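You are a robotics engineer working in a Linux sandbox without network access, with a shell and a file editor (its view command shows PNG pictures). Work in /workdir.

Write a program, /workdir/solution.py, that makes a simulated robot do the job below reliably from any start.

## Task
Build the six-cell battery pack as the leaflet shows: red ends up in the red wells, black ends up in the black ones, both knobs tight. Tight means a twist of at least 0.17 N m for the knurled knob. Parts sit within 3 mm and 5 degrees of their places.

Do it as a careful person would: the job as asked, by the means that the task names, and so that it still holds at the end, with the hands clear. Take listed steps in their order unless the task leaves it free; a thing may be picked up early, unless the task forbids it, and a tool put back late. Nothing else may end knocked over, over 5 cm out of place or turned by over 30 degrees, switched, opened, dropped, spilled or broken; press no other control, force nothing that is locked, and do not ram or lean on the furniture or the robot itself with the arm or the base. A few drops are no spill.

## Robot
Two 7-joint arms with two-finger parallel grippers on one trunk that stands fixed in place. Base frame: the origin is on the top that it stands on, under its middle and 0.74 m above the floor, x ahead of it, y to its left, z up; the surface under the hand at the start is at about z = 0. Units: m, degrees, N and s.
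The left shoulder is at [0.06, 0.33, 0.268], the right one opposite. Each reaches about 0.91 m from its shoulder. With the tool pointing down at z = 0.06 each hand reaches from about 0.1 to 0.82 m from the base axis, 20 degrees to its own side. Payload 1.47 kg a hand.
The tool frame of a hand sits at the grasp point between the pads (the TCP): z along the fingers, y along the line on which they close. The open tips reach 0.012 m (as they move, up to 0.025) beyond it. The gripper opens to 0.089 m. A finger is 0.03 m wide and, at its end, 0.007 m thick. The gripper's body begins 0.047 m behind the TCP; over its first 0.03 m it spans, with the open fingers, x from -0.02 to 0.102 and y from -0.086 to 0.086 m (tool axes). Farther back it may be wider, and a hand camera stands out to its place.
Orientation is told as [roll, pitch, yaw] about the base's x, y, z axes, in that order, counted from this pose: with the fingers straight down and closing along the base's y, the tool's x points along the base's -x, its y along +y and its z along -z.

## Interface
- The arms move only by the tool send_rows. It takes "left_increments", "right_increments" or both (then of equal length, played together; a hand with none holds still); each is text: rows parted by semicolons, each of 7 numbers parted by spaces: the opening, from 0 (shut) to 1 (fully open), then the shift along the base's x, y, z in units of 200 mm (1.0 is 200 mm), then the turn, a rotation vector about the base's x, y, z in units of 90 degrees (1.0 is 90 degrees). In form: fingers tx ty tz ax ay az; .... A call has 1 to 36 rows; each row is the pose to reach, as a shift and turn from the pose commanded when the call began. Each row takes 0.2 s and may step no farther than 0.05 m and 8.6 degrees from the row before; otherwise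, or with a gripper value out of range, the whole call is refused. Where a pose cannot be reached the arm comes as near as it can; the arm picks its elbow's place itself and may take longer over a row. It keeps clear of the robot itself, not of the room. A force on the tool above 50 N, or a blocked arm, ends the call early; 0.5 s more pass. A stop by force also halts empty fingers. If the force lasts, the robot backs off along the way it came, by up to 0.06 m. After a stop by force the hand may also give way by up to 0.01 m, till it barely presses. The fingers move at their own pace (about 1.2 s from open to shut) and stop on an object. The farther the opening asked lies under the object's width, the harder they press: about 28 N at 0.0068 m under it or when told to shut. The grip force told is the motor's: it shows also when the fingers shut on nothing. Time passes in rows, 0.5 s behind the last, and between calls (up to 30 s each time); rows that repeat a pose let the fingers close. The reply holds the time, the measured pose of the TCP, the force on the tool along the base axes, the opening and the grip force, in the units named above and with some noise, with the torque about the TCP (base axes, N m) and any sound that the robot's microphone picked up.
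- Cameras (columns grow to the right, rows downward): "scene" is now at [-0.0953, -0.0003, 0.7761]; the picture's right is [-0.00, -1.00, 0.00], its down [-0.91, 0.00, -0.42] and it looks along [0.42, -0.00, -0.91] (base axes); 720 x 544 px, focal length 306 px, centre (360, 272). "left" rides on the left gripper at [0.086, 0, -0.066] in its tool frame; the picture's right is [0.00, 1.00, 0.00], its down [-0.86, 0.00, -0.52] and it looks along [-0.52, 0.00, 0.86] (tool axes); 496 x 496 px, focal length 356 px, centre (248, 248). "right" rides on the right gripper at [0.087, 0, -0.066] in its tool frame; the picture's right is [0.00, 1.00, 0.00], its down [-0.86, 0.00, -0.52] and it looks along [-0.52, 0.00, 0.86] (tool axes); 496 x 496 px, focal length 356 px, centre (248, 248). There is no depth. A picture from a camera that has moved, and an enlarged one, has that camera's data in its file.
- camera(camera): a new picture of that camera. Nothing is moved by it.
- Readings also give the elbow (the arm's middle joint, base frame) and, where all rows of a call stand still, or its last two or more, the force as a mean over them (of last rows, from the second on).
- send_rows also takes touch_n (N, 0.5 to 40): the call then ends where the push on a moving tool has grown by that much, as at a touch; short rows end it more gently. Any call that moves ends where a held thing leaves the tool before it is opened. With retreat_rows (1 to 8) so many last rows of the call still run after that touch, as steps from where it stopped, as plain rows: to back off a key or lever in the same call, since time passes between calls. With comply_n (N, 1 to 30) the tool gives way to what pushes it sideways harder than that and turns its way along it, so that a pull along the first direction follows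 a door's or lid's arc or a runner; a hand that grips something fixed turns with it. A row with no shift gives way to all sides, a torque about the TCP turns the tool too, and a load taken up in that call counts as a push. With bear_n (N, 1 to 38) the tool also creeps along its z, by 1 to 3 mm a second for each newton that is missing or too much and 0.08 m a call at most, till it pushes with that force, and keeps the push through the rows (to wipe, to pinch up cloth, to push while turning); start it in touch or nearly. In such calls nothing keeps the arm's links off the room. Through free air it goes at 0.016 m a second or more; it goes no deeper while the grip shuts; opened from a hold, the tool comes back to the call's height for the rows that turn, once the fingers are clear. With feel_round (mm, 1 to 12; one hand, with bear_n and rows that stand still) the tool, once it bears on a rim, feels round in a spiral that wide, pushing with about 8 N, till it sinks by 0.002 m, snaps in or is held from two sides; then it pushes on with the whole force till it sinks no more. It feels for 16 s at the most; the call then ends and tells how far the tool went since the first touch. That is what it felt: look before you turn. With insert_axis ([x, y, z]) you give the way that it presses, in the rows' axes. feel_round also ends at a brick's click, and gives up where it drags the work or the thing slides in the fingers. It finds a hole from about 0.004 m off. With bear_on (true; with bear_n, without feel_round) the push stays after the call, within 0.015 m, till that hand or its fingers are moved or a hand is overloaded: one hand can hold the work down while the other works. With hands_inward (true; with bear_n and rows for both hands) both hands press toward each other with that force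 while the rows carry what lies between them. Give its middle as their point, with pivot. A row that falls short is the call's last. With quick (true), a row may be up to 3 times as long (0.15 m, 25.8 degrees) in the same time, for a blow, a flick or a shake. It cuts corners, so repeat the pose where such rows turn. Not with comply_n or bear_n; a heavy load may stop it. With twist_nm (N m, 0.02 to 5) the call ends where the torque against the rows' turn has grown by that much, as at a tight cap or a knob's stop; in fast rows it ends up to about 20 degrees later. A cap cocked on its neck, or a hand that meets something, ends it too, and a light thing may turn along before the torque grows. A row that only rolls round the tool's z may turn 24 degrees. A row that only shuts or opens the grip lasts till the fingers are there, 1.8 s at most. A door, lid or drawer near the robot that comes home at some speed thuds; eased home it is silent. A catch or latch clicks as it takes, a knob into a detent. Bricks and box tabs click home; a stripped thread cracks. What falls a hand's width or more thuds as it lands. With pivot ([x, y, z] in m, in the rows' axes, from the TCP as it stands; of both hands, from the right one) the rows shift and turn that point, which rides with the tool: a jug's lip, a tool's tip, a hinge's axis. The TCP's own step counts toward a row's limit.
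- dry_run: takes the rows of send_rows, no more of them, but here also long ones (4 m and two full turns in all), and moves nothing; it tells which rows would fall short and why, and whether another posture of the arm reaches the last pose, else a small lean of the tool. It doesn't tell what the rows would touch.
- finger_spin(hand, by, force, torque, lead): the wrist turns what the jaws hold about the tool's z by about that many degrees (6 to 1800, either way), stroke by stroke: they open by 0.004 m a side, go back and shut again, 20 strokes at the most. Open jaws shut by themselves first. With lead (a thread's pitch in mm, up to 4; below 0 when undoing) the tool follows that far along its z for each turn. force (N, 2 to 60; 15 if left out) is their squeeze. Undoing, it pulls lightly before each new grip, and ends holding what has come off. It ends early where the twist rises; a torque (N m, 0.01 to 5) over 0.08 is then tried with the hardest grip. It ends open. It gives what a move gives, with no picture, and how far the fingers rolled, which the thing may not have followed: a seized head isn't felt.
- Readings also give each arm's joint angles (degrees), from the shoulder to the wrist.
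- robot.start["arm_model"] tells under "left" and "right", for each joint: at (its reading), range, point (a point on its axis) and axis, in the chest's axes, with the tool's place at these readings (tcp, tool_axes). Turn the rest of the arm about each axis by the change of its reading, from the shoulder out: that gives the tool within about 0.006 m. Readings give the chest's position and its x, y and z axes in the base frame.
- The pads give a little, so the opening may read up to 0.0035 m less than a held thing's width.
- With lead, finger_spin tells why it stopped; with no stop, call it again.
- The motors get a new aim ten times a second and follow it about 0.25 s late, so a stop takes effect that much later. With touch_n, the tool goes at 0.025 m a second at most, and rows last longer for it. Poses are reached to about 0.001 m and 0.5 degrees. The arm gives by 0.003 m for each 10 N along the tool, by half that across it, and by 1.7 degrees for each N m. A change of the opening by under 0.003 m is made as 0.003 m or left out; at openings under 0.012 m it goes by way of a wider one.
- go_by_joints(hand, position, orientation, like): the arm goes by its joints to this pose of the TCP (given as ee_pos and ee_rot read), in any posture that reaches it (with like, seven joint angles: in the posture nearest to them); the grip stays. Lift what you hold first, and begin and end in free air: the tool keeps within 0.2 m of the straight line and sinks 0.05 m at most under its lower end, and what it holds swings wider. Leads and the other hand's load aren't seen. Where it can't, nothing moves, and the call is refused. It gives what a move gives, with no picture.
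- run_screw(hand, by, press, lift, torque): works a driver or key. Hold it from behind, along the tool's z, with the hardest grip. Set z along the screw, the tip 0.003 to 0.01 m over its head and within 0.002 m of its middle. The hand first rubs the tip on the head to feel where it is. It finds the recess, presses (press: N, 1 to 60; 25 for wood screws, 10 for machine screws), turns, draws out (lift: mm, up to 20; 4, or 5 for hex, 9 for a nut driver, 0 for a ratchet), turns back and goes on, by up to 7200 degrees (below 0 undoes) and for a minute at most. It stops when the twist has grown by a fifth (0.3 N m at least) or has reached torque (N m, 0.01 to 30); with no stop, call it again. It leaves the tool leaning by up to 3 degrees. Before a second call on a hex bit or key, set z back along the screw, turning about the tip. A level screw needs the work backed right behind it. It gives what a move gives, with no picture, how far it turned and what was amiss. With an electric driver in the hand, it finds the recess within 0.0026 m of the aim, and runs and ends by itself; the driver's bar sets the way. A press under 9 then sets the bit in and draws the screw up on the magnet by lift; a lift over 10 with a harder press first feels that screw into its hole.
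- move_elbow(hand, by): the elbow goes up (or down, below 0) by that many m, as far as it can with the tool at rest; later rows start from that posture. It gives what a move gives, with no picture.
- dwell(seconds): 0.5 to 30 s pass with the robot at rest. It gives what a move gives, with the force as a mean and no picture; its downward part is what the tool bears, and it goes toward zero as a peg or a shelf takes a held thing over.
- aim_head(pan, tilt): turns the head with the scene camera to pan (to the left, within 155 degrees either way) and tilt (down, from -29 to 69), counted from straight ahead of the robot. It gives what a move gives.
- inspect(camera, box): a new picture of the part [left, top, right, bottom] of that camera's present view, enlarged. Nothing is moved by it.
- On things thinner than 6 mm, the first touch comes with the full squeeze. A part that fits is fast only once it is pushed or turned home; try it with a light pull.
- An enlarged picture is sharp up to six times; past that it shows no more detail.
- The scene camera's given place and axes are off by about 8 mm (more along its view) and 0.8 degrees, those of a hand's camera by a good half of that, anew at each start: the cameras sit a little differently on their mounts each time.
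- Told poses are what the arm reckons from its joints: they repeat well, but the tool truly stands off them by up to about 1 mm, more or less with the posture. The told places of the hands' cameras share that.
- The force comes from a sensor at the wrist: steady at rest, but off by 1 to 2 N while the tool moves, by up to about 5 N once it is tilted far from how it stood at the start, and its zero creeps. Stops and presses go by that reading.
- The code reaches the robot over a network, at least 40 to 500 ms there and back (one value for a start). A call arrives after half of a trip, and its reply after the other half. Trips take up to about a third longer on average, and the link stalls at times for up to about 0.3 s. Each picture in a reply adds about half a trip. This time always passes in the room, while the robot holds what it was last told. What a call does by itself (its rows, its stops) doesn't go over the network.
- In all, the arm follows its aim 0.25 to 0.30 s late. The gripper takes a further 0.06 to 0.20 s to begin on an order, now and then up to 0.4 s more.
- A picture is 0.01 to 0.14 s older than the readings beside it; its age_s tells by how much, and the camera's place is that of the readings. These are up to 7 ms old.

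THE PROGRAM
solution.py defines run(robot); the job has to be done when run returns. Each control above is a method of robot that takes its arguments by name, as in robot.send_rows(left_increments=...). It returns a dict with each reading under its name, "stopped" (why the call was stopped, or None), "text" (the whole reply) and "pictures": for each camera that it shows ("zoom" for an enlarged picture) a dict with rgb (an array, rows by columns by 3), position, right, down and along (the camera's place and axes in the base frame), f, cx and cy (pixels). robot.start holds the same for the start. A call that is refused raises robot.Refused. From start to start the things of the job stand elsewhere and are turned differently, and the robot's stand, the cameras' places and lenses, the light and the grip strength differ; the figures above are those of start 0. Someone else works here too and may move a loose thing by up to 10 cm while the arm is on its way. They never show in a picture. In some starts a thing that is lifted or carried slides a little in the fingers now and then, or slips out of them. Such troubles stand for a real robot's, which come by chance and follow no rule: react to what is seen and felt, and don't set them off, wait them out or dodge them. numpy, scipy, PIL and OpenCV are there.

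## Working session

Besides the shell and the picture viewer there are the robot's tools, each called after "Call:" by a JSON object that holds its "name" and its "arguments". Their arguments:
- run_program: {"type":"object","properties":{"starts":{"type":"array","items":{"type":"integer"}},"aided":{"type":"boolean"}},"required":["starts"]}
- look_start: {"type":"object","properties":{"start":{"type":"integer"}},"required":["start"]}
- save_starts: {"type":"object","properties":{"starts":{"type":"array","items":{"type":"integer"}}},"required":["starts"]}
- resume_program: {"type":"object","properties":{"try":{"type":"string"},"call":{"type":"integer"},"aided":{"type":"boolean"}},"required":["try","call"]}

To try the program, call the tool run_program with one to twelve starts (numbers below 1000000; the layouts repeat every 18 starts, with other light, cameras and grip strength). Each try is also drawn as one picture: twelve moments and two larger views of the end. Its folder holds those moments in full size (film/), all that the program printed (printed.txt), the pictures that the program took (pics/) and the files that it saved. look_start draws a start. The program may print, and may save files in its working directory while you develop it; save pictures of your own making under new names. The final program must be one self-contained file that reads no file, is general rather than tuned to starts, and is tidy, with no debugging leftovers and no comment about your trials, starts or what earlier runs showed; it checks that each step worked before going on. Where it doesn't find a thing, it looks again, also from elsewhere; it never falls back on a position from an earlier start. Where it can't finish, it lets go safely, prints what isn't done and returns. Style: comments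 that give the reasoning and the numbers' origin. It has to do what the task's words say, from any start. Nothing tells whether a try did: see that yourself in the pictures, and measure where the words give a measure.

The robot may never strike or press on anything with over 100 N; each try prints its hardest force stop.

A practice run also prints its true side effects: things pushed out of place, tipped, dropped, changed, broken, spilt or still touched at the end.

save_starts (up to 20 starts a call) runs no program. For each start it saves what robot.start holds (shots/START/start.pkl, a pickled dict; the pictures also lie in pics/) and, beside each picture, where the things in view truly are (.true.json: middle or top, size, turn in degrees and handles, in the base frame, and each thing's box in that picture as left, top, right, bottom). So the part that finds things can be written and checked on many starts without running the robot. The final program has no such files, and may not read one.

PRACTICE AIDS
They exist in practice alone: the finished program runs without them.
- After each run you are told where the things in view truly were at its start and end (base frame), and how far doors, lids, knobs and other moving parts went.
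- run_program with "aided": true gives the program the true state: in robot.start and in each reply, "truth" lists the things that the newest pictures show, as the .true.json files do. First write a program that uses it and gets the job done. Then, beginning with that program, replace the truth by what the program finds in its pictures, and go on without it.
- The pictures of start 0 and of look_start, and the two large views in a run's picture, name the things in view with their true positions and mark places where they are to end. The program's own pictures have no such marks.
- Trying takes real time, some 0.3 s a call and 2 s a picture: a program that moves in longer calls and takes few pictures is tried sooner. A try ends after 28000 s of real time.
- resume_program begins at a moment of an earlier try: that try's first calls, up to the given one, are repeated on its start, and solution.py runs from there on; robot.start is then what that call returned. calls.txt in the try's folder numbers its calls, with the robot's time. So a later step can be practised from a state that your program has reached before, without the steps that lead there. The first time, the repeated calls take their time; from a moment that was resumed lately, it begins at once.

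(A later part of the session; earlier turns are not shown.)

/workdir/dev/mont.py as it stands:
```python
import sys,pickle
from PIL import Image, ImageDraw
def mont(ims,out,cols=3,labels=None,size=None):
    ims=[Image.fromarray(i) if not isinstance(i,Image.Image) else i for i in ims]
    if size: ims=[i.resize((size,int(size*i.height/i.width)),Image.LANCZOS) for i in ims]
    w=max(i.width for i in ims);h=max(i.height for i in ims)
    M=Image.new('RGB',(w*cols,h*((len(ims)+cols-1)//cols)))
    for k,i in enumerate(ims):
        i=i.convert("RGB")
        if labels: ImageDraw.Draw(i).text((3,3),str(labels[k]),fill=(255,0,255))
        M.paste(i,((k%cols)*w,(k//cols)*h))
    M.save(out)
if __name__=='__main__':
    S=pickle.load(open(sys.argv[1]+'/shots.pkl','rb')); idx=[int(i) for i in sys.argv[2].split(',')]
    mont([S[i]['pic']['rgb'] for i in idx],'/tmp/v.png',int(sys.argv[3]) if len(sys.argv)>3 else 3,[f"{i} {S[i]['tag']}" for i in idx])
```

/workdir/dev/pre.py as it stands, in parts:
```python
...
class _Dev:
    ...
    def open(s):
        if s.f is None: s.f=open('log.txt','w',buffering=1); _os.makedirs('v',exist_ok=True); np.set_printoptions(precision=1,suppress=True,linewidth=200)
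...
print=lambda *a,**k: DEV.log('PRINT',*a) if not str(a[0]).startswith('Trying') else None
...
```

```bash
cd /workdir; cat src/40_shapes.py; cat dev/pre.py; cat build.py; cat dev/plan.py; cat dev/sum.sh; cat dev/ed.py
```

```text
# ---------------------------------------------------------------- the kit and the gripper
# Sizes in mm, from the task's text and from outlines fitted to close pictures of the parts.

PITCH = 25 * MM                    # between wells
WELLS = [(i * PITCH, j * PITCH) for i in (-1, 0, 1) for j in (-0.5, 0.5)]
POSTS = [(-48 * MM, 0), (48 * MM, 0)]
DECK = 38 * MM                     # the carrier's top face over the table
BOARD = 12 * MM                    # the board's top over the table
SHOULDER, STUD = 37 * MM, 76 * MM  # each post's step and tip over the carrier's top face
# Kit axes: origin in the middle of the carrier's top face, x along it to the robot's right, y away.
RINGS = [(-145, 15), (-205, 15), (-265, 15), (-120, 85), (-180, 85), (-240, 85)]
PINS = [(-165, -54), (-235, -54)]
CAMERA = pose(turn(Y, -31.15) @ np.array([[0, -1, 0], [1, 0, 0], [0, 0, 1.0]]), (86.5 * MM, 0, -66.1 * MM))
OPEN = 88.8 * MM
FOREARM = 58 * MM  # the radius kept free round the forearm and the wrist
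LET_GO = 5 * MM    # opening by this much more than a part's width frees it


def body(points, tint=None):
    return Piece(np.asarray(points) * MM, tint)


def mark(points, tint, facing=Z):
    return Piece(np.asarray(points) * MM, tint, facing)


def tip_reach(opening):
    """How far the finger tips reach beyond the TCP: they ride on 55 mm links."""
    return 12.5 * MM + np.sqrt(0.055 ** 2 - (opening / 2 - 8.8 * MM) ** 2) - 42.0 * MM


def finger_shape(opening):
    def plate(half_width, low, high, sides, corner):
        p = slab(half_width, (high - low) / 2, sides, corner)
        return np.column_stack([p[:, 0], p[:, 2], p[:, 1] + (low + high) / 2])

    tip, gap = tip_reach(opening) / MM, opening / 2 / MM
    shape = []
    for s in (-1, 1):
        shape += [body(plate(14.6, tip - 38.5, tip - 1.3, [s * gap, s * (gap + 2.05)], 2.8), "dark"),
                  body(plate(15.75, tip - 39.5, tip, [s * (gap + 2.05), s * (gap + 6.95)], 3.7), "dark"),
                  body(plate(7.6, tip - 45, tip - 7.1, [s * (gap + 6), s * (gap + 14)], 7), "dark"),
                  body(block((-17, s * (gap + 1), tip - 80), (17, s * (gap + 24), tip - 38)))]
    return shape


CARRIER = [mark(slab(56, 27, [0], 8), "light"), body(slab(55.5, 26.5, [-26, -0.5], 8))]
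CARRIER += [body(block((-69, -8, -24), (-56, 8, -12)))]  # the amber tab
CARRIER += [mark(ring(12.3, 0, np.array(well) / MM), "dark") for well in WELLS]
for _x in (-48, 48):
    CARRIER += [body(lathe([(5, 0), (5, 37)], (_x, 0), 12)), body(lathe([(3, 37), (3, 76)], (_x, 0), 12))]
BOARD_SHAPE = [body(block((-310, -90, -38), (310, 150, -26)), "gold"),
               body(block((-310, 142, -26), (310, 150, -4)), "gold")]
RING_SHAPE = [body(lathe([(14.3, -26), (14.3, -14)], at, 16)) for at in RINGS]


class Kind:
    """A sort of part: its look (main body first), its half sizes, and the ways in which it may come to rest.

    A stance is an axis of the part, a lean about it, and the span and step of the headings worth trying.
    """

    def __init__(self, name, count, shape, half, round_, stances):
        self.name, self.count, self.shape, self.round = name, count, shape, round_
        self.half = np.array(half) * MM
        self.size = 2 * np.linalg.norm(self.half[1:] if round_ else self.half)
        self.points = np.vstack([piece.points for piece in shape])
        self.stances = [turn(Z, yaw) @ turn(axis, lean) for axis, lean, span, step in stances
                        for yaw in range(0, span, step)]

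    def depth(self, R):
        """How far the part reaches below its middle when it is turned like this."""
        return -(self.points @ R[2]).min()


CELL = Kind("cell", 6, [
    body(lathe([(10.5, -23.1), (10.5, 20.9)]), "teal"),
    body(lathe([(10.5, 20.9), (10.5, 33.3), (9.8, 34.05)]), "red"),
    body(lathe([(10.5, -23.1), (10.5, -34.3), (9.8, -35)]), "dark"),
    body(lathe([(4.5, 34), (4.5, 35)], n=12)), mark(ring(8.65, -35.05), "light", -Z)], (10.5, 10.5, 35), True,
    [(X, 0, 1, 1), (X, 180, 1, 1), (X, 90, 360, 12), (X, 45, 360, 30), (X, 135, 360, 30)])
GRID = Kind("grid", 1, [body(slab(56, 27, [-7, 7], 8), "red")]
            + [mark(ring(11.1, 7, np.array(well) / MM), "dark") for well in WELLS]
            + [mark(ring(3, 7, (x, 0)), "dark") for x in (-48, 48)], (56, 27, 7), False,
            [(X, 0, 180, 6), (X, 88, 360, 12)])
BRIDGE = Kind("bridge", 3, [
    body(np.vstack([slab(10.9, 23.3, [-1.2, 5.1], 1.4), slab(10.5, 22.9, [-2.2, 6.1], 1),
                    slab(9.5, 21.9, [-2.6, 6.5])]), "blue"),
    mark(slab(4, 17.9, [6.5]), "red")]
    + [body(lathe([(9.7, -2.6), (9.7, -4.8), (8.2, -6.5)], (0, y)), "red") for y in (-12.5, 12.5)],
    (11, 23.5, 6.5), False,
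    [(X, 0, 180, 12), (X, 180, 180, 12), (X, 30, 360, 20), (Y, 45, 360, 15), (Y, 90, 360, 15), (Y, 135, 360, 20)])
COVER = Kind("cover", 1, [body(slab(55.8, 26.9, [-5, 5], 8), "dark"),
                          mark(slab(33, 14.75, [5]) - [0, 6.25, 0], "light"),
                          mark(slab(33.2, 6.4, [5]) + [0, 14.8, 0], "teal")]
             + [mark(ring(3, z, (x, 0)), "dark", Z * np.sign(z)) for x in (-48, 48) for z in (-5, 5)],
             (55.8, 26.9, 5), False, [(X, 0, 360, 6), (X, 180, 180, 6)])
KNOB = Kind("knob", 2, [body(lathe([(10.9, -6.5), (12.4, -5), (12.4, 5.4), (11.4, 6.5)]), "gold")],
            (12.4, 12.4, 6.5), True, [(X, 0, 1, 1), (X, 45, 360, 30), (X, 90, 180, 20)])
KINDS = (COVER, GRID, CELL, BRIDGE, KNOB)  # the big ones first: they hide the small ones
import pickle as _pickle, sys as _sys, time as _time, os as _os
_print=print
class _Dev:
    def __init__(s): s.n=0; s.f=None; s.truth=None; s.t=0; s.job=None; s.t0=_time.time()
    def open(s):
        if s.f is None: s.f=open('log.txt','w',buffering=1); _os.makedirs('v',exist_ok=True); np.set_printoptions(precision=1,suppress=True,linewidth=200)
    def log(s,*a):
        s.open(); _print('%6.1f'%s.t,*a,file=s.f)
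    def call(s,hand,control,arguments,reply):
        s.n+=1
        if reply.get('truth'): s.truth=reply['truth']
        if hand.side+'_ee_pos' in reply:
            s.t=reply['time']; h=hand.side
            opts={k:v for k,v in arguments.items() if 'increments' not in k}
            rows=arguments.get(h+'_increments','').count(';')+1
            s.log('    .%d %s %s x%d'%(s.n,h[0],control,rows),opts or '',s.P(hand.pose),'op %.1f g %.0f F'%(hand.opening*1e3,hand.read('grasp_force')),hand.force,'M',np.array(hand.read('moment'))*100,'q',np.round(hand.read('joint angles')).astype(int),'e%.2f'%hand.read('elbow')[2],(reply['stopped'] or '').replace('the force on the tool changed by as much as was asked','TOUCH').split('; the commanded')[0],*[f'{k}: {v}' for k,v in reply.items() if not k.startswith(('left_','right_','left joints','right joints','chest','head','time','text','stopped','pictures','truth'))])
        elif control=='dry_run' and 'every row' not in reply['text']: s.log('    .%d dry'%s.n,reply['text'][:300])
    def trouble(s,t):
        s.log('TROUBLE',t); s.nt=getattr(s,'nt',0)+1
        if s.nt>9: raise SystemExit
    def end(s,job): pass
    def guess(s,*a): pass
    def hole(s,r): s.log('hole %.2f'%r)
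    def P(s,T):
        return '(%.1f %.1f %.1f|y%.1f t%.1f)'%(*T[:3,3]*1e3,heading(T[:3,0]),angle(T[:3,2],Z))
    def D(s,A,B):
        return 'd%s r%s'%(np.round((A[:3,3]-B[:3,3])*1e3,1),np.round(np.degrees(rotvec(A[:3,:3]@B[:3,:3].T)),1))
    def held(s,load,still,score,slid,better): s.log('held',s.D(still,load.pose),'%.2f'%score,'| loose',s.D(slid,load.pose),'%.2f'%better)
    def G(s,g,p):
        T=p.pose@g.tool; Q=g.target@g.tool
        ln=lambda T:'%+d/%+d'%(np.degrees(np.arcsin(T[2,0])),np.degrees(np.arcsin(T[2,1])))
        return '%s %s c%.1f w%d gap%d at%s lean%s yaw%d -> (%d %d t%d) lean%s yaw%d'%(p.kind.name,g.hand.side[0],g.cost,g.width/MM,(g.opening-g.width)/2/MM+.5,np.round(inv(g.tool)[:3,3]*1e3),ln(T),heading(T[:3,0]),*g.target[:2,3]/MM,angle(g.target[:3,2],Z),ln(Q),heading(Q[:3,0]))
    def view(s,cam,view):
        s.open(); view.n=s.n
        import copy
        j=s.job; w=getattr(j,'world',None)
        d=dict(cam=cam,png=cv2.imencode('.png',view.rgb.astype(np.uint8))[1],told=view.told,pose=view.pose,tool=view.tool,f=view.f,centre=view.centre,truth=s.truth,t=s.t,white=view.white,
               load=None if cam=='scene' else [h.load and (h.load.kind.name,h.load.pose) for h in j.hands if h.side==cam][0],
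               opening=None if cam=='scene' else j.readings[cam+'_opening'],
               world=w and dict(board=w.board,carrier=w.carrier,loose=[(p.kind.name,p.pose) for p in w.loose],built=[(p.kind.name,p.pose) for p in w.built]))
        _pickle.dump(d,open('v/%d.pkl'%s.n,'wb')); s.log('    .%d view %s'%(s.n,cam))
DEV=_Dev()

print=lambda *a,**k: DEV.log('PRINT',*a) if not str(a[0]).startswith('Trying') else None
_run=run
def run(robot):
    try: _run(robot)
    except SystemExit: DEV.log('ABORT')
    except Exception:
        import traceback; DEV.log('CRASH',traceback.format_exc())
    DEV.log('END cpu %.0f real %.0f'%(_time.process_time(),_time.time()-DEV.t0))
import glob,sys,re
mode=sys.argv[1] if len(sys.argv)>1 else 'dev'
files=sorted(glob.glob('/workdir/src/*.py'))
src='\n\n\n'.join(open(f).read().strip('\n') for f in files)+'\n'
if mode=='final':
    src=''.join(l for l in src.splitlines(True) if not l.rstrip().endswith('# DEV'))
else:
    src+='\n\n'+open('/workdir/dev/pre.py').read()
    for extra in sys.argv[2:]: src+='\n\n'+open(extra).read()
compile(src,'solution.py','exec')
open('/workdir/solution.py','w').write(src); print(mode,len(src.splitlines()),'lines')
from util import *
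class R:
    Refused=Exception
def setup(r):
    V=[loadview(r,n) for n in viewlist(r)]; w=V[-1].world; w.loose=[]
    W={cam:white_of([v for v in V if v.cam==cam][-1 if cam=='scene' else 1],w.carrier) for cam in('scene','left','right')}
    for v in V: v.white=W[v.cam]
    for v in [v for v in V if v.cam=='scene'][-2:]: spot(v,w,0.44)
    L=[l.split() for l in open(f'runs/{r}/log.txt') if 'LOOK' in l]
    for a,b in zip(L,L[1:]):
        if a[3:]!=b[3:]: continue
        c=np.array(a[4:7],float); kind=KIND[a[3]]; vs=[[v for v in V if v.n==int(x[2])][0] for x in(a,b)]
        old=min(w.all(kind),key=lambda p:np.linalg.norm(p.middle-c)); old=old if np.linalg.norm(old.middle-c)<0.02 else None
        p=identify(kind,[Sighting(v,w,old) for v in vs],c,0.02,w,old)
        if old: w.loose.remove(old)
        w.loose.append(p); p.exact=True
    rb=R(); rb.start=pickle.load(open('shots/%d/start.pkl'%(int(r.split('start')[1])%18),'rb'))
    return w,[Hand(rb,s,dict(rb.start)) for s in('left','right')]
def desc(g,p):
    T=p.pose@g.tool; Q=g.target@g.tool
    ln=lambda T:'%+d/%+d'%(np.degrees(np.arcsin(T[2,0])),np.degrees(np.arcsin(T[2,1])))
    return '%s c%.1f w%d gap%d lean%s yaw%d -> (%d %d t%d) lean%s yaw%d'%(g.hand.side[0],g.cost,g.width/MM,(g.opening-g.width)/2/MM+.5,ln(T),heading(T[:3,0]),*g.target[:2,3]/MM,angle(g.target[:3,2],Z),ln(Q),heading(Q[:3,0]))
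if __name__=='__main__':
  S={CELL:Seat('c',CELL,WELLS[0],13,22),GRID:Seat('g',GRID,(0,0),44,39),BRIDGE:Seat('b',BRIDGE,(0,0),55.5,2),COVER:Seat('v',COVER,(0,0),67,14),KNOB:Seat('k',KNOB,POSTS[0],78.5,4)}
  for r in sys.argv[1:]:
    w,hands=setup(r); print(r)
    for kind in (CELL,GRID,BRIDGE,COVER,KNOB):
        for p in w.all(kind):
            if not hasattr(p,'exact'): continue
            seat=Seat('c',CELL,WELLS[1],14,21,True) if kind is CELL and p.tilt>170 else S[kind]
            t=time.process_time(); g=straight_in(p,seat,hands,w); tag='direct'
            if not g: g=list(itertools.islice(by_way_of_board(p,seat,hands,w),1)); tag='STAGE'
            if tag=='STAGE' or 5<p.tilt<170 or len(sys.argv)<3: print('  ',kind.name,DEV.P(p.pose),tag,desc(g[0],p) if g else 'NONE','%.1fs'%(time.process_time()-t))
        w.loose=[p for p in w.loose if p.kind is not kind]
def state(r,n=None,t=None):
    ns=viewlist(r)
    if t is not None: n=[k for k in ns if loadview(r,k).__dict__ and pickle.load(open(f'/workdir/runs/{r}/v/{k}.pkl','rb'))['t']>=t][0]
    v=loadview(r,[k for k in ns if k>=n][0]); rb=R(); rb.start=pickle.load(open('/workdir/shots/%d/start.pkl'%(int(r.split('start')[1])%18),'rb'))
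    return v.world,[Hand(rb,s,dict(rb.start)) for s in('left','right')]
#!/bin/bash
# summary of runs: dev/sum.sh 014
for d in /workdir/runs/$1_*; do L=$d/log.txt; echo "== $(basename $d): done $(grep -c ' DONE' $L) pecks $(grep -c ' peck' $L) stage $(grep -c ' STAGE' $L) $(tail -1 $L)"; grep -E "${2:-TROUBLE|CRASH|GAVE|ABORT|Error|dragged|PRINT N}" $L | cut -c1-${3:-170}; done
def sub(f,a,b,n=1):
    f='/workdir/src/'+f if not f.startswith(('/','dev/')) else f
    s=open(f).read(); assert a in s,(f,a); open(f,'w').write(s.replace(a,b,n))
def between(f,a,b,new):
    """replace from the start of a up to (not including) b"""
    f='/workdir/src/'+f if not f.startswith(('/','dev/')) else f
    s=open(f).read(); i=s.index(a); j=len(s) if b is None else s.index(b,i+1); open(f,'w').write(s[:i]+new+s[j:])
```

```bash
cd /workdir; ls runs | tail -30
```

```text
007_start19
008_start1
008_start10
008_start11
008_start12
008_start13
008_start15
008_start17
008_start2
008_start3
008_start4
008_start7
008_start9
009_start17
010_start17
011_start17
012_start17
013_start17
014_start0
014_start10
014_start7
014_start8
015_start7
016_start7
017_start21
017_start22
017_start29
017_start30
017_start36
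017_start43
```

```bash
cd /workdir; grep -nE "stud|turned|pull|TROUBLE|DONE knob|examined knob" runs/017_start22/log.txt | cut -c1-200 | head -40; echo; grep -A9 -m2 " stud " runs/017_start36/log.txt | cut -c1-260
```

```text
623: 963.3 examined knob (335.7 125.9 18.3|y-3.3 t0.0) 0.97 was (335.6 126.2 18.2|y1.6 t0.0)
651:1024.3 examined knob (265.5 156.8 18.3|y2.3 t0.0) 1.00 was (265.4 157.2 18.4|y0.8 t0.0)
674:1052.1 stud (0, 0, 0) d[0.1 0.2 4.7] r[ 0.   0.  -0.2] [-0.9  1.2  3.1]
677:1060.6 turned 245.0 [ 1.2 -2.6  0.1] None
679:1062.2 pull 1.9000000000000001
687:1077.4 stud (-1, 0, 0) d[-0.5 -0.1  8.7] r[-0.2 -0.2  0.1] [-0.8  1.6  1.3]
690:1085.9 turned 245.0 [-2.   1.9 -1.9] None
692:1087.4 pull 7.4
707:1251.9 examined knob (320.4 66.9 118.8|y17.2 t0.0) 0.80 was (320.4 67.5 117.4|y15.2 t1.4)
720:1278.9 examined knob (319.6 66.5 118.1|y13.6 t0.0) 0.90 was (320.4 66.9 118.8|y17.2 t0.0)
733:1309.4 examined knob (319.6 67.0 117.9|y-1.3 t0.0) 0.92 was (319.6 66.5 118.1|y13.6 t0.0)
746:1340.0 examined knob (320.2 66.7 118.1|y-2.4 t0.0) 0.93 was (319.6 67.0 117.9|y-1.3 t0.0)
759:1372.3 examined knob (320.5 66.5 118.3|y-0.5 t0.0) 0.97 was (320.2 66.7 118.1|y-2.4 t0.0)
772:1401.0 examined knob (320.3 66.4 118.3|y1.1 t0.0) 0.90 was (320.5 66.5 118.3|y-0.5 t0.0)
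785:1432.0 examined knob (320.3 66.5 118.0|y2.3 t0.0) 0.90 was (320.3 66.4 118.3|y1.1 t0.0)
797:1463.6 examined knob (320.4 66.4 118.2|y1.0 t0.0) 0.98 was (320.3 66.5 118.0|y2.3 t0.0)
811:1494.0 examined knob (320.3 66.3 118.4|y0.9 t0.0) 0.95 was (320.4 66.4 118.2|y1.0 t0.0)
824:1523.2 examined knob (320.2 66.3 118.3|y1.1 t0.0) 0.91 was (320.3 66.3 118.4|y0.9 t0.0)
836:1553.8 examined knob (320.4 66.2 118.3|y1.9 t0.0) 0.97 was (320.2 66.3 118.3|y1.1 t0.0)
849:1581.9 examined knob (320.4 66.0 118.9|y-0.5 t0.0) 0.94 was (320.4 66.2 118.3|y1.9 t0.0)
862:1610.3 examined knob (320.3 66.0 118.4|y1.2 t0.0) 0.88 was (320.4 66.0 118.9|y-0.5 t0.0)
875:1642.2 examined knob (315.3 68.7 116.7|y3.4 t0.0) 0.96 was (320.3 66.0 118.4|y1.2 t0.0)
887:1669.9 examined knob (315.2 68.8 116.4|y5.2 t0.0) 0.98 was (315.3 68.7 116.7|y3.4 t0.0)
899:1696.7 examined knob (315.1 68.4 116.9|y7.1 t0.0) 0.94 was (315.2 68.8 116.4|y5.2 t0.0)
912:1726.6 examined knob (315.4 68.8 116.3|y7.8 t0.0) 0.88 was (315.1 68.4 116.9|y7.1 t0.0)
925:1754.5 examined knob (315.2 68.7 116.8|y0.2 t0.0) 0.90 was (315.4 68.8 116.3|y7.8 t0.0)
937:1790.5 examined knob (315.1 69.0 116.7|y0.0 t0.0) 0.80 was (315.2 68.7 116.8|y0.2 t0.0)
950:1818.8 examined knob (315.1 68.9 116.5|y-1.0 t0.0) 0.96 was (315.1 69.0 116.7|y0.0 t0.0)
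963:1846.9 examined knob (314.9 68.6 116.7|y0.8 t0.0) 0.93 was (315.1 68.9 116.5|y-1.0 t0.0)
976:1876.2 examined knob (315.0 68.7 116.8|y-4.0 t0.0) 0.95 was (314.9 68.6 116.7|y0.8 t0.0)

1497.5 stud (0, 0, 0) d[-0.4  0.4  4.9] r[ 0.2 -0.2 -0.1] [0.1 2.8 1.7]
1503.2     .614 r send_rows x24  (269.5 67.4 143.5|y-31.8 t179.7) op 25.0 g 28 F [ 0.5  0.5 -0.3] M [-1. -1.  3.] q [ -6   7  68 129  -8  49 100] e0.56 
1504.8     .615 r send_rows x4  (269.4 67.6 143.4|y-59.9 t180.0) op 25.0 g 28 F [-0.2 -2.4  1.3] M [-10.  -7.   1.] q [ -1   6  64 129  -7  49 127] e0.56 
1504.8 turned 196.0 [-0.4 -2.7  1.9] None
1506.5     .616 r send_rows x4  (269.3 67.6 143.4|y-59.8 t179.8) op 25.0 g 28 F [ 0.3  0.5 -3.4] M [-4. -6. -1.] q [ -1   6  64 129  -7  49 127] e0.56 
1506.5 pull 2.8
1508.0     .617 r send_rows x3  (269.3 67.6 143.4|y-59.8 t179.8) op 25.0 g 28 F [-0.1  0.5 -3.6] M [-5. -4. -1.] q [ -1   6  64 129  -7  49 127] e0.56 
1557.7     .618 r finger_spin x1 {'hand': 'right', 'by': 720, 'force': 20, 'torque': 0.25, 'lead': 0.8} (269.4 67.3 143.0|y-59.5 t179.2) op 37.8 g 0 F [ 0.1  0.3 -0.6] M [-4. -3.  0.] q [ 22   3  40 130  -2  48 123] e0.56  fingers rolled: 720.0 strokes: 5
1559.0     .619 r send_rows x2  (269.8 67.3 142.9|y-59.5 t179.7) op 37.8 g 0 F [-0.1  0.4 -0.8] M [-6. -3.  0.] q [ 22   3  40 129  -2  48 123] e0.56 
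1609.0     .620 r finger_spin x1 {'hand': 'right', 'by': 720, 'force': 20, 'torque': 0.25, 'lead': 0.8} (269.3 66.8 141.3|y-59.3 t179.0) op 37.8 g 0 F [ 0.2  0.2 -0.6] M [-5.  1.  0.] q [ 31   2  32 130  -2  47 123] e0.56  fingers rolled: 720.0 strokes: 5
--
1783.3 stud (0, 0, 0) d[-0.8 -0.4  5. ] r[ 0.  -0.2 -0.3] [ 0.8  2.6 -0.5]
1789.0     .671 r send_rows x24  (269.0 -28.8 143.5|y-34.2 t179.7) op 25.0 g 28 F [ 0.2  0.6 -0.4] M [-3.  3. -1.] q [-13 -31  66 143  35  56  62] e0.53 
1792.2     .672 r send_rows x11  (269.5 -28.5 143.3|y-111.3 t179.8) op 25.0 g 28 F [ 0.9  0.2 -0.8] M [0. 2. 0.] q [-24 -48  72 141  50  67 128] e0.48 
1792.2 turned 245.0 [ 1.2 -0.1  0.5] None
1793.9     .673 r send_rows x4  (269.2 -28.5 143.5|y-111.2 t179.7) op 25.0 g 28 F [ 0.6  1.4 -6.5] M [-2. -2. -1.] q [-24 -48  72 141  50  67 128] e0.48 
1793.9 pull 5.2
1795.3     .674 r send_rows x3  (269.4 -28.5 143.4|y-111.2 t179.7) op 25.0 g 28 F [ 0.6  0.3 -4.6] M [-1.  0.  0.] q [-24 -48  72 141  50  67 128] e0.48 
1845.5     .675 r finger_spin x1 {'hand': 'right', 'by': 720, 'force': 20, 'torque': 0.25, 'lead': 0.8} (269.5 -29.1 142.3|y-111.4 t179.8) op 37.8 g 0 F [-0.1  0.1 -0.8] M [-3. -2.  0.] q [ -8 -26  62 144  29  53 144] e0.54  fingers rolled: 720.0 strokes: 5
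1896.0     .676 r finger_spin x1 {'hand': 'right', 'by': 720, 'force': 20, 'torque': 0.25, 'lead': 0.8} (269.9 -28.7 140.7|y-111.5 t179.3) op 37.8 g 0 F [-0.1  0.  -0.8] M [-3. -5.  0.] q [  2 -19  52 144  21  50 150] e0.56  fingers rolled: 720.0 strokes: 5
1897.3     .677 r send_rows x2  (269.0 -30.0 140.5|y-111.5 t179.7) op 37.8 g 0 F [ 0.1  0.7 -0.9] M [-12.  -1.   0.] q [  2 -20  52 145  21  50 150] e0.55 
```

```bash
cd /workdir; grep -E "TROUBLE|STAGE|DIRECT|nudged|dry|DONE|GAVE|ABORT|PRINT" runs/017_start43/log.txt | cut -c1-260 | head -70
```

```text
 127.3 DIRECT cell r c2.5 w21 gap6 at[ 0.  0. 40.] lean+0/+0 yaw30 -> (257 -6 t0) lean+0/+0 yaw60
 157.3 DONE the cell in well 1 (-25.1 -12.6 12.7|y119.9 t0.7)
 180.8 DIRECT cell r c4.1 w21 gap6 at[ 0.  0. 40.] lean+0/+0 yaw74 -> (282 -31 t0) lean+0/+0 yaw122
 222.7 DONE the cell in well 4 (0.7 11.9 12.3|y134.9 t1.8)
 250.2     .102 dry right hand would fall short: row 10, 11, 12, 13 (row 10: the arm would meet the other arm; short by 0.079 m and 11.0 degrees; another posture of the arm reaches the last pose)
 250.2     .103 dry right hand would fall short: row 10, 11 (row 10: the arm would meet the other arm; short by 0.079 m and 11.0 degrees; no clear posture reaches the last pose from here; it does with the tool turned by [0.0, 14.0, 5.0] degrees about the base 
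 250.2     .104 dry right hand would fall short: row 10, 11, 12, 13 (row 10: the arm would meet the other arm; short by 0.065 m and 3.0 degrees; another posture of the arm reaches the last pose)
 250.2     .105 dry right hand would fall short: row 10, 11 (row 10: the arm would meet the other arm; short by 0.065 m and 3.0 degrees; no clear posture reaches the last pose from here; it does with the tool turned by [0.0, 14.0, 5.0] degrees about the base a
 250.2     .106 dry right hand would fall short: row 10, 12 (row 10: the arm would meet the other arm; short by 0.021 m and 3.0 degrees; another posture of the arm reaches the last pose)
 250.2     .107 dry right hand would fall short: row 10 (row 10: the arm would meet the other arm; short by 0.021 m and 3.0 degrees; another posture of the arm reaches the last pose)
 262.4 TROUBLE the right arm fell short of a pose
 290.8     .120 dry right hand would fall short: row 10, 11, 12, 13, 14 (row 10: the arm would meet the other arm; short by 0.074 m and 10.0 degrees; another posture of the arm reaches the last pose)
 290.8     .121 dry right hand would fall short: row 10, 11 (row 10: the arm would meet the other arm; short by 0.074 m and 10.0 degrees; no clear posture reaches the last pose from here; it does with the tool turned by [0.0, 14.0, 5.0] degrees about the base 
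 290.8     .122 dry right hand would fall short: row 10, 11, 12, 13 (row 10: the arm would meet the other arm; short by 0.078 m and 3.0 degrees; another posture of the arm reaches the last pose)
 290.8     .123 dry right hand would fall short: row 10, 11 (row 10: the arm would meet the other arm; short by 0.078 m and 3.0 degrees; no clear posture reaches the last pose from here; it does with the tool turned by [-10.0, 10.0, 4.0] degrees about the base
 290.8     .124 dry right hand would fall short: row 10, 11, 12 (row 10: the arm would meet the other arm; short by 0.022 m and 3.0 degrees; another posture of the arm reaches the last pose)
 290.8     .125 dry right hand would fall short: row 10, 11 (row 10: the arm would meet the other arm; short by 0.022 m and 3.0 degrees; another posture of the arm reaches the last pose)
 290.8     .126 dry right hand would fall short: row 9, 10, 11, 12, 13, 14, 20 (row 9: the arm would meet the other arm; short by 0.03 m and 4.0 degrees; another posture of the arm reaches the last pose)
 290.8     .127 dry right hand would fall short: row 9, 10, 11 (row 9: the arm would meet the other arm; short by 0.03 m and 4.0 degrees; no clear posture reaches the last pose from here; it does with the tool turned by [0.0, 14.0, 5.0] degrees about the base 
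 302.5 TROUBLE the right arm fell short of a pose
 343.7 TROUBLE the right arm fell short of a pose
 368.1 STAGE cell l c8.4 w21 gap6 at[-0.  0. 21.] lean-39/+0 yaw74 -> (349 -11 t101) lean+38/+0 yaw-107
 435.3 STAGE cell l c13.3 w21 gap3 at[-0. -0. 25.] lean-19/+14 yaw-112 -> (369 -11 t0) lean+69/+0 yaw78
 495.2 DIRECT cell r c5.0 w21 gap6 at[ 0.  0. 46.] lean+0/+0 yaw15 -> (257 -56 t0) lean+0/+0 yaw136
 531.5 DONE the cell in well 5 (25.1 -12.4 13.0|y29.9 t1.4)
 564.0 DIRECT cell l c6.5 w21 gap6 at[ 0.  0. 49.] lean+0/+0 yaw-120 -> (282 -6 t180) lean+0/+0 yaw-87
 595.7 DONE the cell in well 2 (-25.1 12.2 14.0|y119.9 t179.4)
 620.1 DIRECT cell l c6.9 w21 gap6 at[ 0.  0. 49.] lean+0/+0 yaw-149 -> (257 -31 t180) lean+0/+0 yaw-87
 655.1 DONE the cell in well 3 (0.0 -12.8 13.8|y150.0 t179.6)
 675.1     .290 dry right hand would fall short: row 10, 11, 12 (row 10: the arm would meet the other arm; short by 0.022 m and 3.0 degrees; another posture of the arm reaches the last pose)
 675.1     .291 dry right hand would fall short: row 10, 11 (row 10: the arm would meet the other arm; short by 0.022 m and 3.0 degrees; no clear posture reaches the last pose from here; it does with the tool turned by [0.0, 19.0, 23.0] degrees about the base 
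 675.1     .292 dry right hand would fall short: row 10, 11, 12, 13, 14 (row 10: the arm would meet the other arm; short by 0.074 m and 3.0 degrees; another posture of the arm reaches the last pose)
 675.1     .293 dry right hand would fall short: row 10, 11 (row 10: the arm would meet the other arm; short by 0.074 m and 3.0 degrees; no clear posture reaches the last pose from here)
 675.1     .294 dry right hand would fall short: row 10, 11, 12, 13, 14 (row 10: the arm would meet the other arm; short by 0.074 m and 10.0 degrees; another posture of the arm reaches the last pose)
 675.1     .295 dry right hand would fall short: row 10, 11 (row 10: the arm would meet the other arm; short by 0.074 m and 10.0 degrees; no clear posture reaches the last pose from here)
 675.1     .296 dry right hand would fall short: row 9, 10, 11, 12, 13, 14, 15 (row 9: the arm would meet the other arm; short by 0.03 m and 4.0 degrees; another posture of the arm reaches the last pose)
 675.1     .297 dry right hand would fall short: row 9, 10, 11 (row 9: the arm would meet the other arm; short by 0.03 m and 4.0 degrees; no clear posture reaches the last pose from here)
 692.5 TROUBLE the right arm fell short of a pose
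 718.6     .311 dry right hand would fall short: row 10, 11, 12 (row 10: the arm would meet the other arm; short by 0.033 m and 4.0 degrees; another posture of the arm reaches the last pose)
 718.6     .312 dry right hand would fall short: row 10, 11 (row 10: the arm would meet the other arm; short by 0.033 m and 4.0 degrees; another posture of the arm reaches the last pose)
 718.6     .313 dry right hand would fall short: row 10, 11, 12, 13 (row 10: the arm would meet the other arm; short by 0.072 m and 3.0 degrees; another posture of the arm reaches the last pose)
 718.6     .314 dry right hand would fall short: row 10, 11 (row 10: the arm would meet the other arm; short by 0.072 m and 3.0 degrees; no clear posture reaches the last pose from here; it does with the tool turned by [-11.0, 10.0, 4.0] degrees about the base
 718.6     .315 dry right hand would fall short: row 10, 11, 12, 13 (row 10: the arm would meet the other arm; short by 0.07 m and 9.0 degrees; another posture of the arm reaches the last pose)
 718.6     .316 dry right hand would fall short: row 10, 11 (row 10: the arm would meet the other arm; short by 0.07 m and 9.0 degrees; no clear posture reaches the last pose from here; it does with the tool turned by [0.0, 14.0, 5.0] degrees about the base ax
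 733.5 TROUBLE the right arm fell short of a pose
 772.4 TROUBLE the right arm fell short of a pose
 801.4     .342 dry right hand would fall short: row 9, 10, 11, 12, 13, 14 (row 9: the arm would meet the other arm; short by 0.031 m and 4.0 degrees; another posture of the arm reaches the last pose)
 801.4     .343 dry right hand would fall short: row 9, 10, 11 (row 9: the arm would meet the other arm; short by 0.031 m and 4.0 degrees; no clear posture reaches the last pose from here; it does with the tool turned by [0.0, 14.0, 5.0] degrees about the base
 811.5 TROUBLE the right arm fell short of a pose
 851.4 TROUBLE the right arm fell short of a pose
 892.4 TROUBLE the right arm fell short of a pose
 914.9 TROUBLE the cell cannot be taken where it lies
 914.9 ABORT
```

```bash
cd /workdir; export OMP_NUM_THREADS=1; cat dev/util.py | head -60; cd dev; python3 -c "
import pickle
s=pickle.load(open('/workdir/shots/7/start.pkl','rb'))
print(s['arm_model']['left']['range'],s['arm_model']['right']['range'])
"; grep -E "fell short|out of reach" /workdir/runs/017_start43/log.txt | cut -c1-330 | head
```

```text
import glob,pickle,sys,time,json,os
sys.path.insert(0,'/workdir/dev')
from mont import mont
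from scipy.optimize import least_squares
for _f in sorted(glob.glob('/workdir/src/*.py')):
    exec(compile(open(_f).read(),_f,'exec'))
np.set_printoptions(precision=3,suppress=True,linewidth=160)
def toolpose(r,h): return pose(Rotation.from_euler('xyz',r[h+'_ee_rot'],degrees=True).as_matrix()@DOWN,r[h+'_ee_pos'])
def draw(view,items,up=1,crop=None,found=True,reach=4):
    im=cv2.resize(view.rgb.astype(np.uint8),None,fx=up,fy=up,interpolation=cv2.INTER_CUBIC)
    for shape,T in items:
        p,n,q,w=edges(shape,T,view,reach,4)
        uv=view.project(apply(T,p))
        for a,b,ww in zip(uv,q,w):
            good=ww>0 and np.linalg.norm(a-b)<1.5
            x,y=((a+0.5)*up-0.5).round().astype(int)
            im[max(y,0):y+1+(up>1),max(x,0):x+1+(up>1)]=(0,255,0) if good else (255,0,255)
    return im
def dimfit(make,x0,scale,views,rounds,verbose=True):
    """make(x)->list of (shape,T,view index list, mount). Free fit of any numbers."""
    x=np.array(x0,float); scale=np.array(scale,float)
    for reach in rounds:
        sets=[]
        for j,(shape,T,vi,mount) in enumerate(make(x)):
            for i in vi:
                v=views[i]; v.pose=v.told@mount
                p,n,q,w=edges(shape,T,v,reach,5)
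                _,_,own=outline(shape,T,v,5)
                # express each point as a mix of two piece points
                idx=[]
                for pt,k in zip(p,own):
                    P=shape[k].points; uv=v.project(apply(T,P)) 
                    idx.append(k)
                A=np.zeros((len(p),2),int);Bf=np.zeros(len(p)); off=np.cumsum([0]+[len(s.points) for s in shape])
                for k in set(own):
                    P=shape[k].points; a=cv2.convexHull(v.project(apply(T,P)).astype(np.float32),returnPoints=False)[:,0]; b=np.roll(a,-1)
                    m=own==k; d=P[b]-P[a]; t=np.clip(((p[m][:,None]-P[a])*d).sum(2)/((d*d).sum(1)+1e-18),0,1)
                    e=np.linalg.norm(P[a]+t[...,None]*d-p[m][:,None],axis=2).argmin(1)
                    A[m]=np.c_[a[e],b[e]]+off[k]; Bf[m]=t[np.arange(len(e)),e]
                g=w>0; sets.append((j,i,A[g],Bf[g],n[g],q[g],w[g],own[g],len(p)))
        xs=x.copy()
        def res(z,split=False):
            x=xs+z*scale; M=make(x); out=[]
            PP=[np.vstack([s.points for s in m[0]]) for m in M]
            for j,i,A,Bf,n,q,w,own,_ in sets:
                v=views[i]; v.pose=v.told@M[j][3]
                P=PP[j][A[:,0]]*(1-Bf[:,None])+PP[j][A[:,1]]*Bf[:,None]
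                out.append(((q-v.project(apply(M[j][1],P)))*n).sum(1)*np.sqrt(w))
            if split: return out
            return np.concatenate(out+[(x-x0)/scale*0.3])
        r=least_squares(res,np.zeros(len(x)),loss='cauchy',f_scale=max(0.4,reach/6),max_nfev=8,diff_step=None,x_scale=1.0,jac=lambda z:np.array([(res(z+e*1e-3)-r0)/1e-3 for r0 in [res(z)] for e in np.eye(len(z))]).T)
        x=xs+r.x*scale
    out=res(r.x,True)
    if verbose: print("med res",np.round(np.percentile([np.median(np.abs(o)) for o in out if len(o)],[10,50,90,100]),2),"found",np.round(np.percentile([len(o)/max(1,s[-1]) for o,s in zip(out,sets)],[0,50]),2))
    return x
def step6(v): return nudged(np.eye(4),np.r_[np.array(v[:3])*MM,np.radians(v[3:6])])
class _Q:
    def __getattr__(s,k): return lambda *a,**k: None
    def P(s,T): return '(%.1f %.1f %.1f|y%.1f t%.1f)'%(*T[:3,3]*1e3,heading(T[:3,0]),angle(T[:3,2],Z))
DEV=_Q()
[[-175.0, 175.0], [-116.0, 118.0], [-175.0, 175.0], [-3.0, 181.0], [-175.0, 175.0], [-95.0, 178.0], [-175.0, 175.0]] [[-175.0, 175.0], [-116.0, 118.0], [-175.0, 175.0], [-3.0, 181.0], [-175.0, 175.0], [-95.0, 178.0], [-175.0, 175.0]]
 262.4     .109 r send_rows x10  (199.4 209.9 131.9|y163.6 t142.3) op 0.0 g 24 F [0.6 1.  1. ] M [-12.  -1.  10.] q [ 28  46  48  88   3  72 -98] e0.45  right hand out of reach, approached as far as the arm can: row 8 (row 8: the arm would meet the other arm; short by 0.031 m and 7.0 degrees)
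 262.4 TROUBLE the right arm fell short of a pose
 302.5     .129 r send_rows x9  (178.5 209.6 258.2|y134.3 t142.5) op 0.0 g 22 F [0.2 0.7 0.3] M [-10.   2.   6.] q [ 14  19  57 105  24  60 -80] e0.53  right hand out of reach, approached as far as the arm can: row 3 (row 3: the arm would meet the other arm; short by 0.005 m and 1.0 degrees)
 302.5 TROUBLE the right arm fell short of a pose
 343.7     .142 r send_rows x2  (219.2 269.1 125.1|y56.9 t140.9) op 0.0 g 23 F [-0.1 -0.7 -1.4] M [20. -7.  2.] q [ 38  28  38 115 -88  22  89] e0.51  right hand out of reach, approached as far as the arm can: row 1 (row 1: the arm would meet the other arm; short by 0.024 m and 3.0 degrees)
 343.7 TROUBLE the right arm fell short of a pose
 692.5     .299 r send_rows x10  (198.9 207.3 132.4|y162.2 t142.4) op 0.0 g 21 F [0.1 0.9 1. ] M [-10.  -7.   9.] q [  33   42   40   89   10   72 -102] e0.46  right hand out of reach, approached as far as the arm can: row 7 (row 7: the arm would meet the other arm; short by 0.004 m and 1.0 degrees)
 692.5 TROUBLE the right arm fell short of a pose
 733.5     .318 r send_rows x9  (177.4 207.1 259.3|y133.8 t143.2) op 0.0 g 21 F [0.1 0.9 0.4] M [-11.  -1.   7.] q [ 24  16  46 105  29  62 -82] e0.54  right hand out of reach, approached as far as the arm can: row 3 (row 3: the arm would meet the other arm; short by 0.009 m and 2.0 degrees)
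 733.5 TROUBLE the right arm fell short of a pose
```

```bash
cd /workdir; grep -hE " (stud|turned|pull) " runs/01[347]_*/log.txt | cut -c1-100 | paste - - - | awk '{$1=$1};1' | cut -c1-220; sed -n 672,694p runs/017_start22/log.txt | cut -c1-200; grep -h " carrier d" runs/017_*/log.txt | awk '{print $NF}' | sort -n | head -12 | xargs
```

```text
806.5 stud (0, 0, 0) d[0.8 0.4 5.7] r[ 0.1 0.1 -0.1] [-0.4 1.1 2.8] 816.0 turned 294 [-2.2 -0.4 0.5] None 817.4 pull 5.4
1088.7 stud (0, 0, 0) d[-0.2 -0.9 5. ] r[0.2 0. 0.1] [-0.3 -0.6 3.1] 1096.4 turned 231.0 [2.1 0.1 0. ] None 1097.7 pull 4.7
796.1 stud (0, 0, 0) d[0.1 0.4 5.5] r[ 0. 0. -0.2] [-0.4 0.5 3. ] 804.2 turned 231.0 [0.3 0.5 0.5] None 805.6 pull 5.0
1000.6 stud (0, 0, 0) d[-0.1 0.3 4.5] r[ 0.3 -0.1 -0.1] [-0.6 0.8 2.6] 1010.0 turned 280.0 [ 2.1 -0.9 0.4] None 1011.4 pull 4.0
289.5 .103 dry right hand would fall short: row 10, 11 (row 10: the arm would meet the other ar 289.5 .105 dry right hand would fall short: row 10, 11 (row 10: the arm would meet the other ar 411.2 .158 dry right hand wo
411.2 .160 dry right hand would fall short: row 10, 11 (row 10: the arm would meet the other ar 411.2 .162 dry right hand would fall short: row 10, 11 (row 10: the arm would meet the other ar 411.2 .164 dry right hand wo
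411.2 .166 dry right hand would fall short: row 9, 10, 11 (row 9: the arm would meet the other 411.2 .168 dry right hand would fall short: row 9, 10, 11 (row 9: the arm would meet the other 411.2 .170 dry right hand woul
411.2 .172 dry right hand would fall short: row 9, 10, 11 (row 9: the arm would meet the other 411.2 .174 dry right hand would fall short: row 10, 11 (row 10: the arm would meet the other ar 411.2 .178 dry right hand wou
1473.0 stud (0, 0, 0) d[0.1 0.6 5.3] r[-0.2 -0.1 0.2] [-0.4 -0.8 3.1] 1481.2 turned 217.0 [0.3 1.3 0.6] None 1483.0 pull 3.5999999999999996
1693.7 stud (0, 0, 0) d[ 0.1 -0.3 5.1] r[ 0.1 0. -0.7] [-0.5 -0.7 3. ] 1702.6 turned 238.0 [0.5 0.3 0.6] None 1704.3 pull 5.1000000000000005
1052.1 stud (0, 0, 0) d[0.1 0.2 4.7] r[ 0. 0. -0.2] [-0.9 1.2 3.1] 1060.6 turned 245.0 [ 1.2 -2.6 0.1] None 1062.2 pull 1.9000000000000001
1077.4 stud (-1, 0, 0) d[-0.5 -0.1 8.7] r[-0.2 -0.2 0.1] [-0.8 1.6 1.3] 1085.9 turned 245.0 [-2. 1.9 -1.9] None 1087.4 pull 7.4
1243.5 stud (0, 0, 0) d[0.4 0.3 5. ] r[-0.2 0.1 -0. ] [-0.8 -1. 2.6] 1251.2 turned 224.0 [-0.3 0.6 -3. ] None 1252.6 pull 5.0
1437.5 stud (0, 0, 0) d[-0.2 -0.1 4.7] r[ 0.1 0.1 -0.7] [ 1.1 -1.5 0.1] 1445.1 turned 224.0 [0.5 2.9 0. ] None 1446.5 pull 3.9999999999999996
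955.0 stud (0, 0, 0) d[-0. 0.2 4.3] r[-0.2 -0.2 0. ] [-0.8 -1.3 2.8] 962.3 turned 210.0 [-1.1 2.7 -0.7] None 963.8 pull 4.4
1151.7 stud (0, 0, 0) d[-0. -0. 4.3] r[-0.1 -0.1 -0.3] [-0.4 -1.3 2.9] 1159.7 turned 238.0 [0.3 0.1 0.2] None 1161.2 pull 5.3
1497.5 stud (0, 0, 0) d[-0.4 0.4 4.9] r[ 0.2 -0.2 -0.1] [0.1 2.8 1.7] 1504.8 turned 196.0 [-0.4 -2.7 1.9] None 1506.5 pull 2.8
1783.3 stud (0, 0, 0) d[-0.8 -0.4 5. ] r[ 0. -0.2 -0.3] [ 0.8 2.6 -0.5] 1792.2 turned 245.0 [ 1.2 -0.1 0.5] None 1793.9 pull 5.2
250.2 .103 dry right hand would fall short: row 10, 11 (row 10: the arm would meet the other ar 250.2 .105 dry right hand would fall short: row 10, 11 (row 10: the arm would meet the other ar 290.8 .121 dry right hand wo
290.8 .123 dry right hand would fall short: row 10, 11 (row 10: the arm would meet the other ar 290.8 .127 dry right hand would fall short: row 9, 10, 11 (row 9: the arm would meet the other 675.1 .291 dry right hand wou
718.6 .314 dry right hand would fall short: row 10, 11 (row 10: the arm would meet the other ar 718.6 .316 dry right hand would fall short: row 10, 11 (row 10: the arm would meet the other ar 801.4 .343 dry right hand wo
1050.7     .495 l send_rows x10 {'touch_n': 3} (319.7 69.6 144.1|y72.5 t179.7) op 24.9 g 28 F [-0.9 -0.2 -0.5] M [16. -8.  2.] q [-27 -35  69 143  40  59  86] e0.52 stopped in row 6 (left hand): TOUCH
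1052.1     .496 l send_rows x3  (319.8 69.6 144.0|y72.5 t179.7) op 24.9 g 28 F [-1.4  0.2  1.9] M [17. -2.  1.] q [-27 -35  69 143  40  59  86] e0.52 
1052.1 stud (0, 0, 0) d[0.1 0.2 4.7] r[ 0.   0.  -0.2] [-0.9  1.2  3.1]
1057.6     .497 l send_rows x24  (319.7 68.3 143.7|y-95.2 t179.4) op 24.9 g 28 F [-1.2 -0.5  2.9] M [17. -2.  3.] q [  4 -16  41 144  13  49 -60] e0.56 
1060.6     .498 l send_rows x11  (319.2 69.2 143.5|y-172.7 t179.9) op 24.9 g 28 F [ 0.7 -3.6 -1.1] M [14. -3.  4.] q [  15  -14   30  145   10   48 -135] e0.56 
1060.6 turned 245.0 [ 1.2 -2.6  0.1] None
1062.2     .499 l send_rows x4  (319.0 69.5 143.5|y-172.8 t179.9) op 24.9 g 28 F [ 1.4 -4.1 -3.1] M [ 9. -6.  3.] q [  15  -14   30  145   10   48 -135] e0.56 
1062.2 pull 1.9000000000000001
1063.9     .500 l send_rows x5  (317.4 69.9 144.0|y-172.9 t179.9) op 24.9 g 28 F [ 0.8 -4.9 -7.7] M [ 1. -5. -1.] q [  15  -15   30  145   10   48 -136] e0.56 
1069.8     .501 l send_rows x25  (321.8 68.5 150.3|y-4.0 t179.1) op 24.9 g 28 F [ 0.2 -3.6 -7.5] M [ 5. -6.  1.] q [-15 -23  58 142  25  54  21] e0.55 
1072.5     .502 l send_rows x10  (319.6 70.0 148.1|y65.3 t179.4) op 24.9 g 27 F [-0.3 -0.7 -4. ] M [12. -8.  0.] q [-26 -35  67 143  39  59  80] e0.52 
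1073.8     .503 l send_rows x3  (318.7 69.2 148.3|y72.1 t179.3) op 24.9 g 28 F [-1.1  0.5 -0.2] M [16. -7.  1.] q [-27 -36  68 142  40  60  86] e0.52 
1075.0     .504 l send_rows x2  (318.7 69.3 148.1|y72.8 t179.4) op 24.9 g 28 F [-0.2  0.3  1.4] M [22. -5.  0.] q [-26 -36  68 143  40  59  86] e0.51 
1076.1     .505 l send_rows x10 {'touch_n': 3} (318.9 69.4 148.0|y72.8 t179.4) op 24.9 g 28 F [-0.1 -0.6  0. ] M [16. -4.  1.] q [-27 -36  68 143  40  59  86] e0.52 stopped in row 2 (left hand): TOUCH
1077.4     .506 l send_rows x3  (319.1 69.4 148.0|y72.8 t179.5) op 24.9 g 28 F [-1.   1.9  2.7] M [20. -2.  1.] q [-27 -36  68 143  40  60  86] e0.52 
1077.4 stud (-1, 0, 0) d[-0.5 -0.1  8.7] r[-0.2 -0.2  0.1] [-0.8  1.6  1.3]
1083.0     .507 l send_rows x24  (318.4 68.4 147.1|y-95.2 t179.7) op 24.4 g 28 F [-1.6 -1.  -0.4] M [15. -5. -1.] q [  3 -17  42 144  15  50 -61] e0.56 
1085.9     .508 l send_rows x11  (318.8 68.5 148.0|y-172.4 t179.6) op 24.0 g 28 F [-2.2  2.2 -0.5] M [28.  2.  3.] q [  16  -15   29  145    9   48 -134] e0.56 
1085.9 turned 245.0 [-2.   1.9 -1.9] None
1087.4     .509 l send_rows x4  (318.7 68.0 148.5|y-172.3 t179.7) op 24.0 g 28 F [-0.9 -1.7 -6. ] M [23. 11. -3.] q [  16  -15   29  145    9   48 -134] e0.56 
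1087.4 pull 7.4
1088.7     .510 l send_rows x3  (318.7 68.1 148.4|y-172.3 t179.5) op 24.0 g 28 F [-1.2 -1.  -4.4] M [22.  6. -1.] q [  16  -15   29  145   10   48 -134] e0.56 
1140.8     .511 l finger_spin x1 {'hand': 'left', 'by': 720, 'force': 20, 'torque': 0.25, 'lead': 0.8} (316.5 67.3 146.4|y-172.8 t179.2) op 36.1 g 0 F [-0.2 -0.4 -0.9] M [14. -3.  0.] q [  33  -14   1
0.00 0.00 0.00 0.00 0.47 0.48 0.55 0.65 0.65 0.68 0.76 0.77
```

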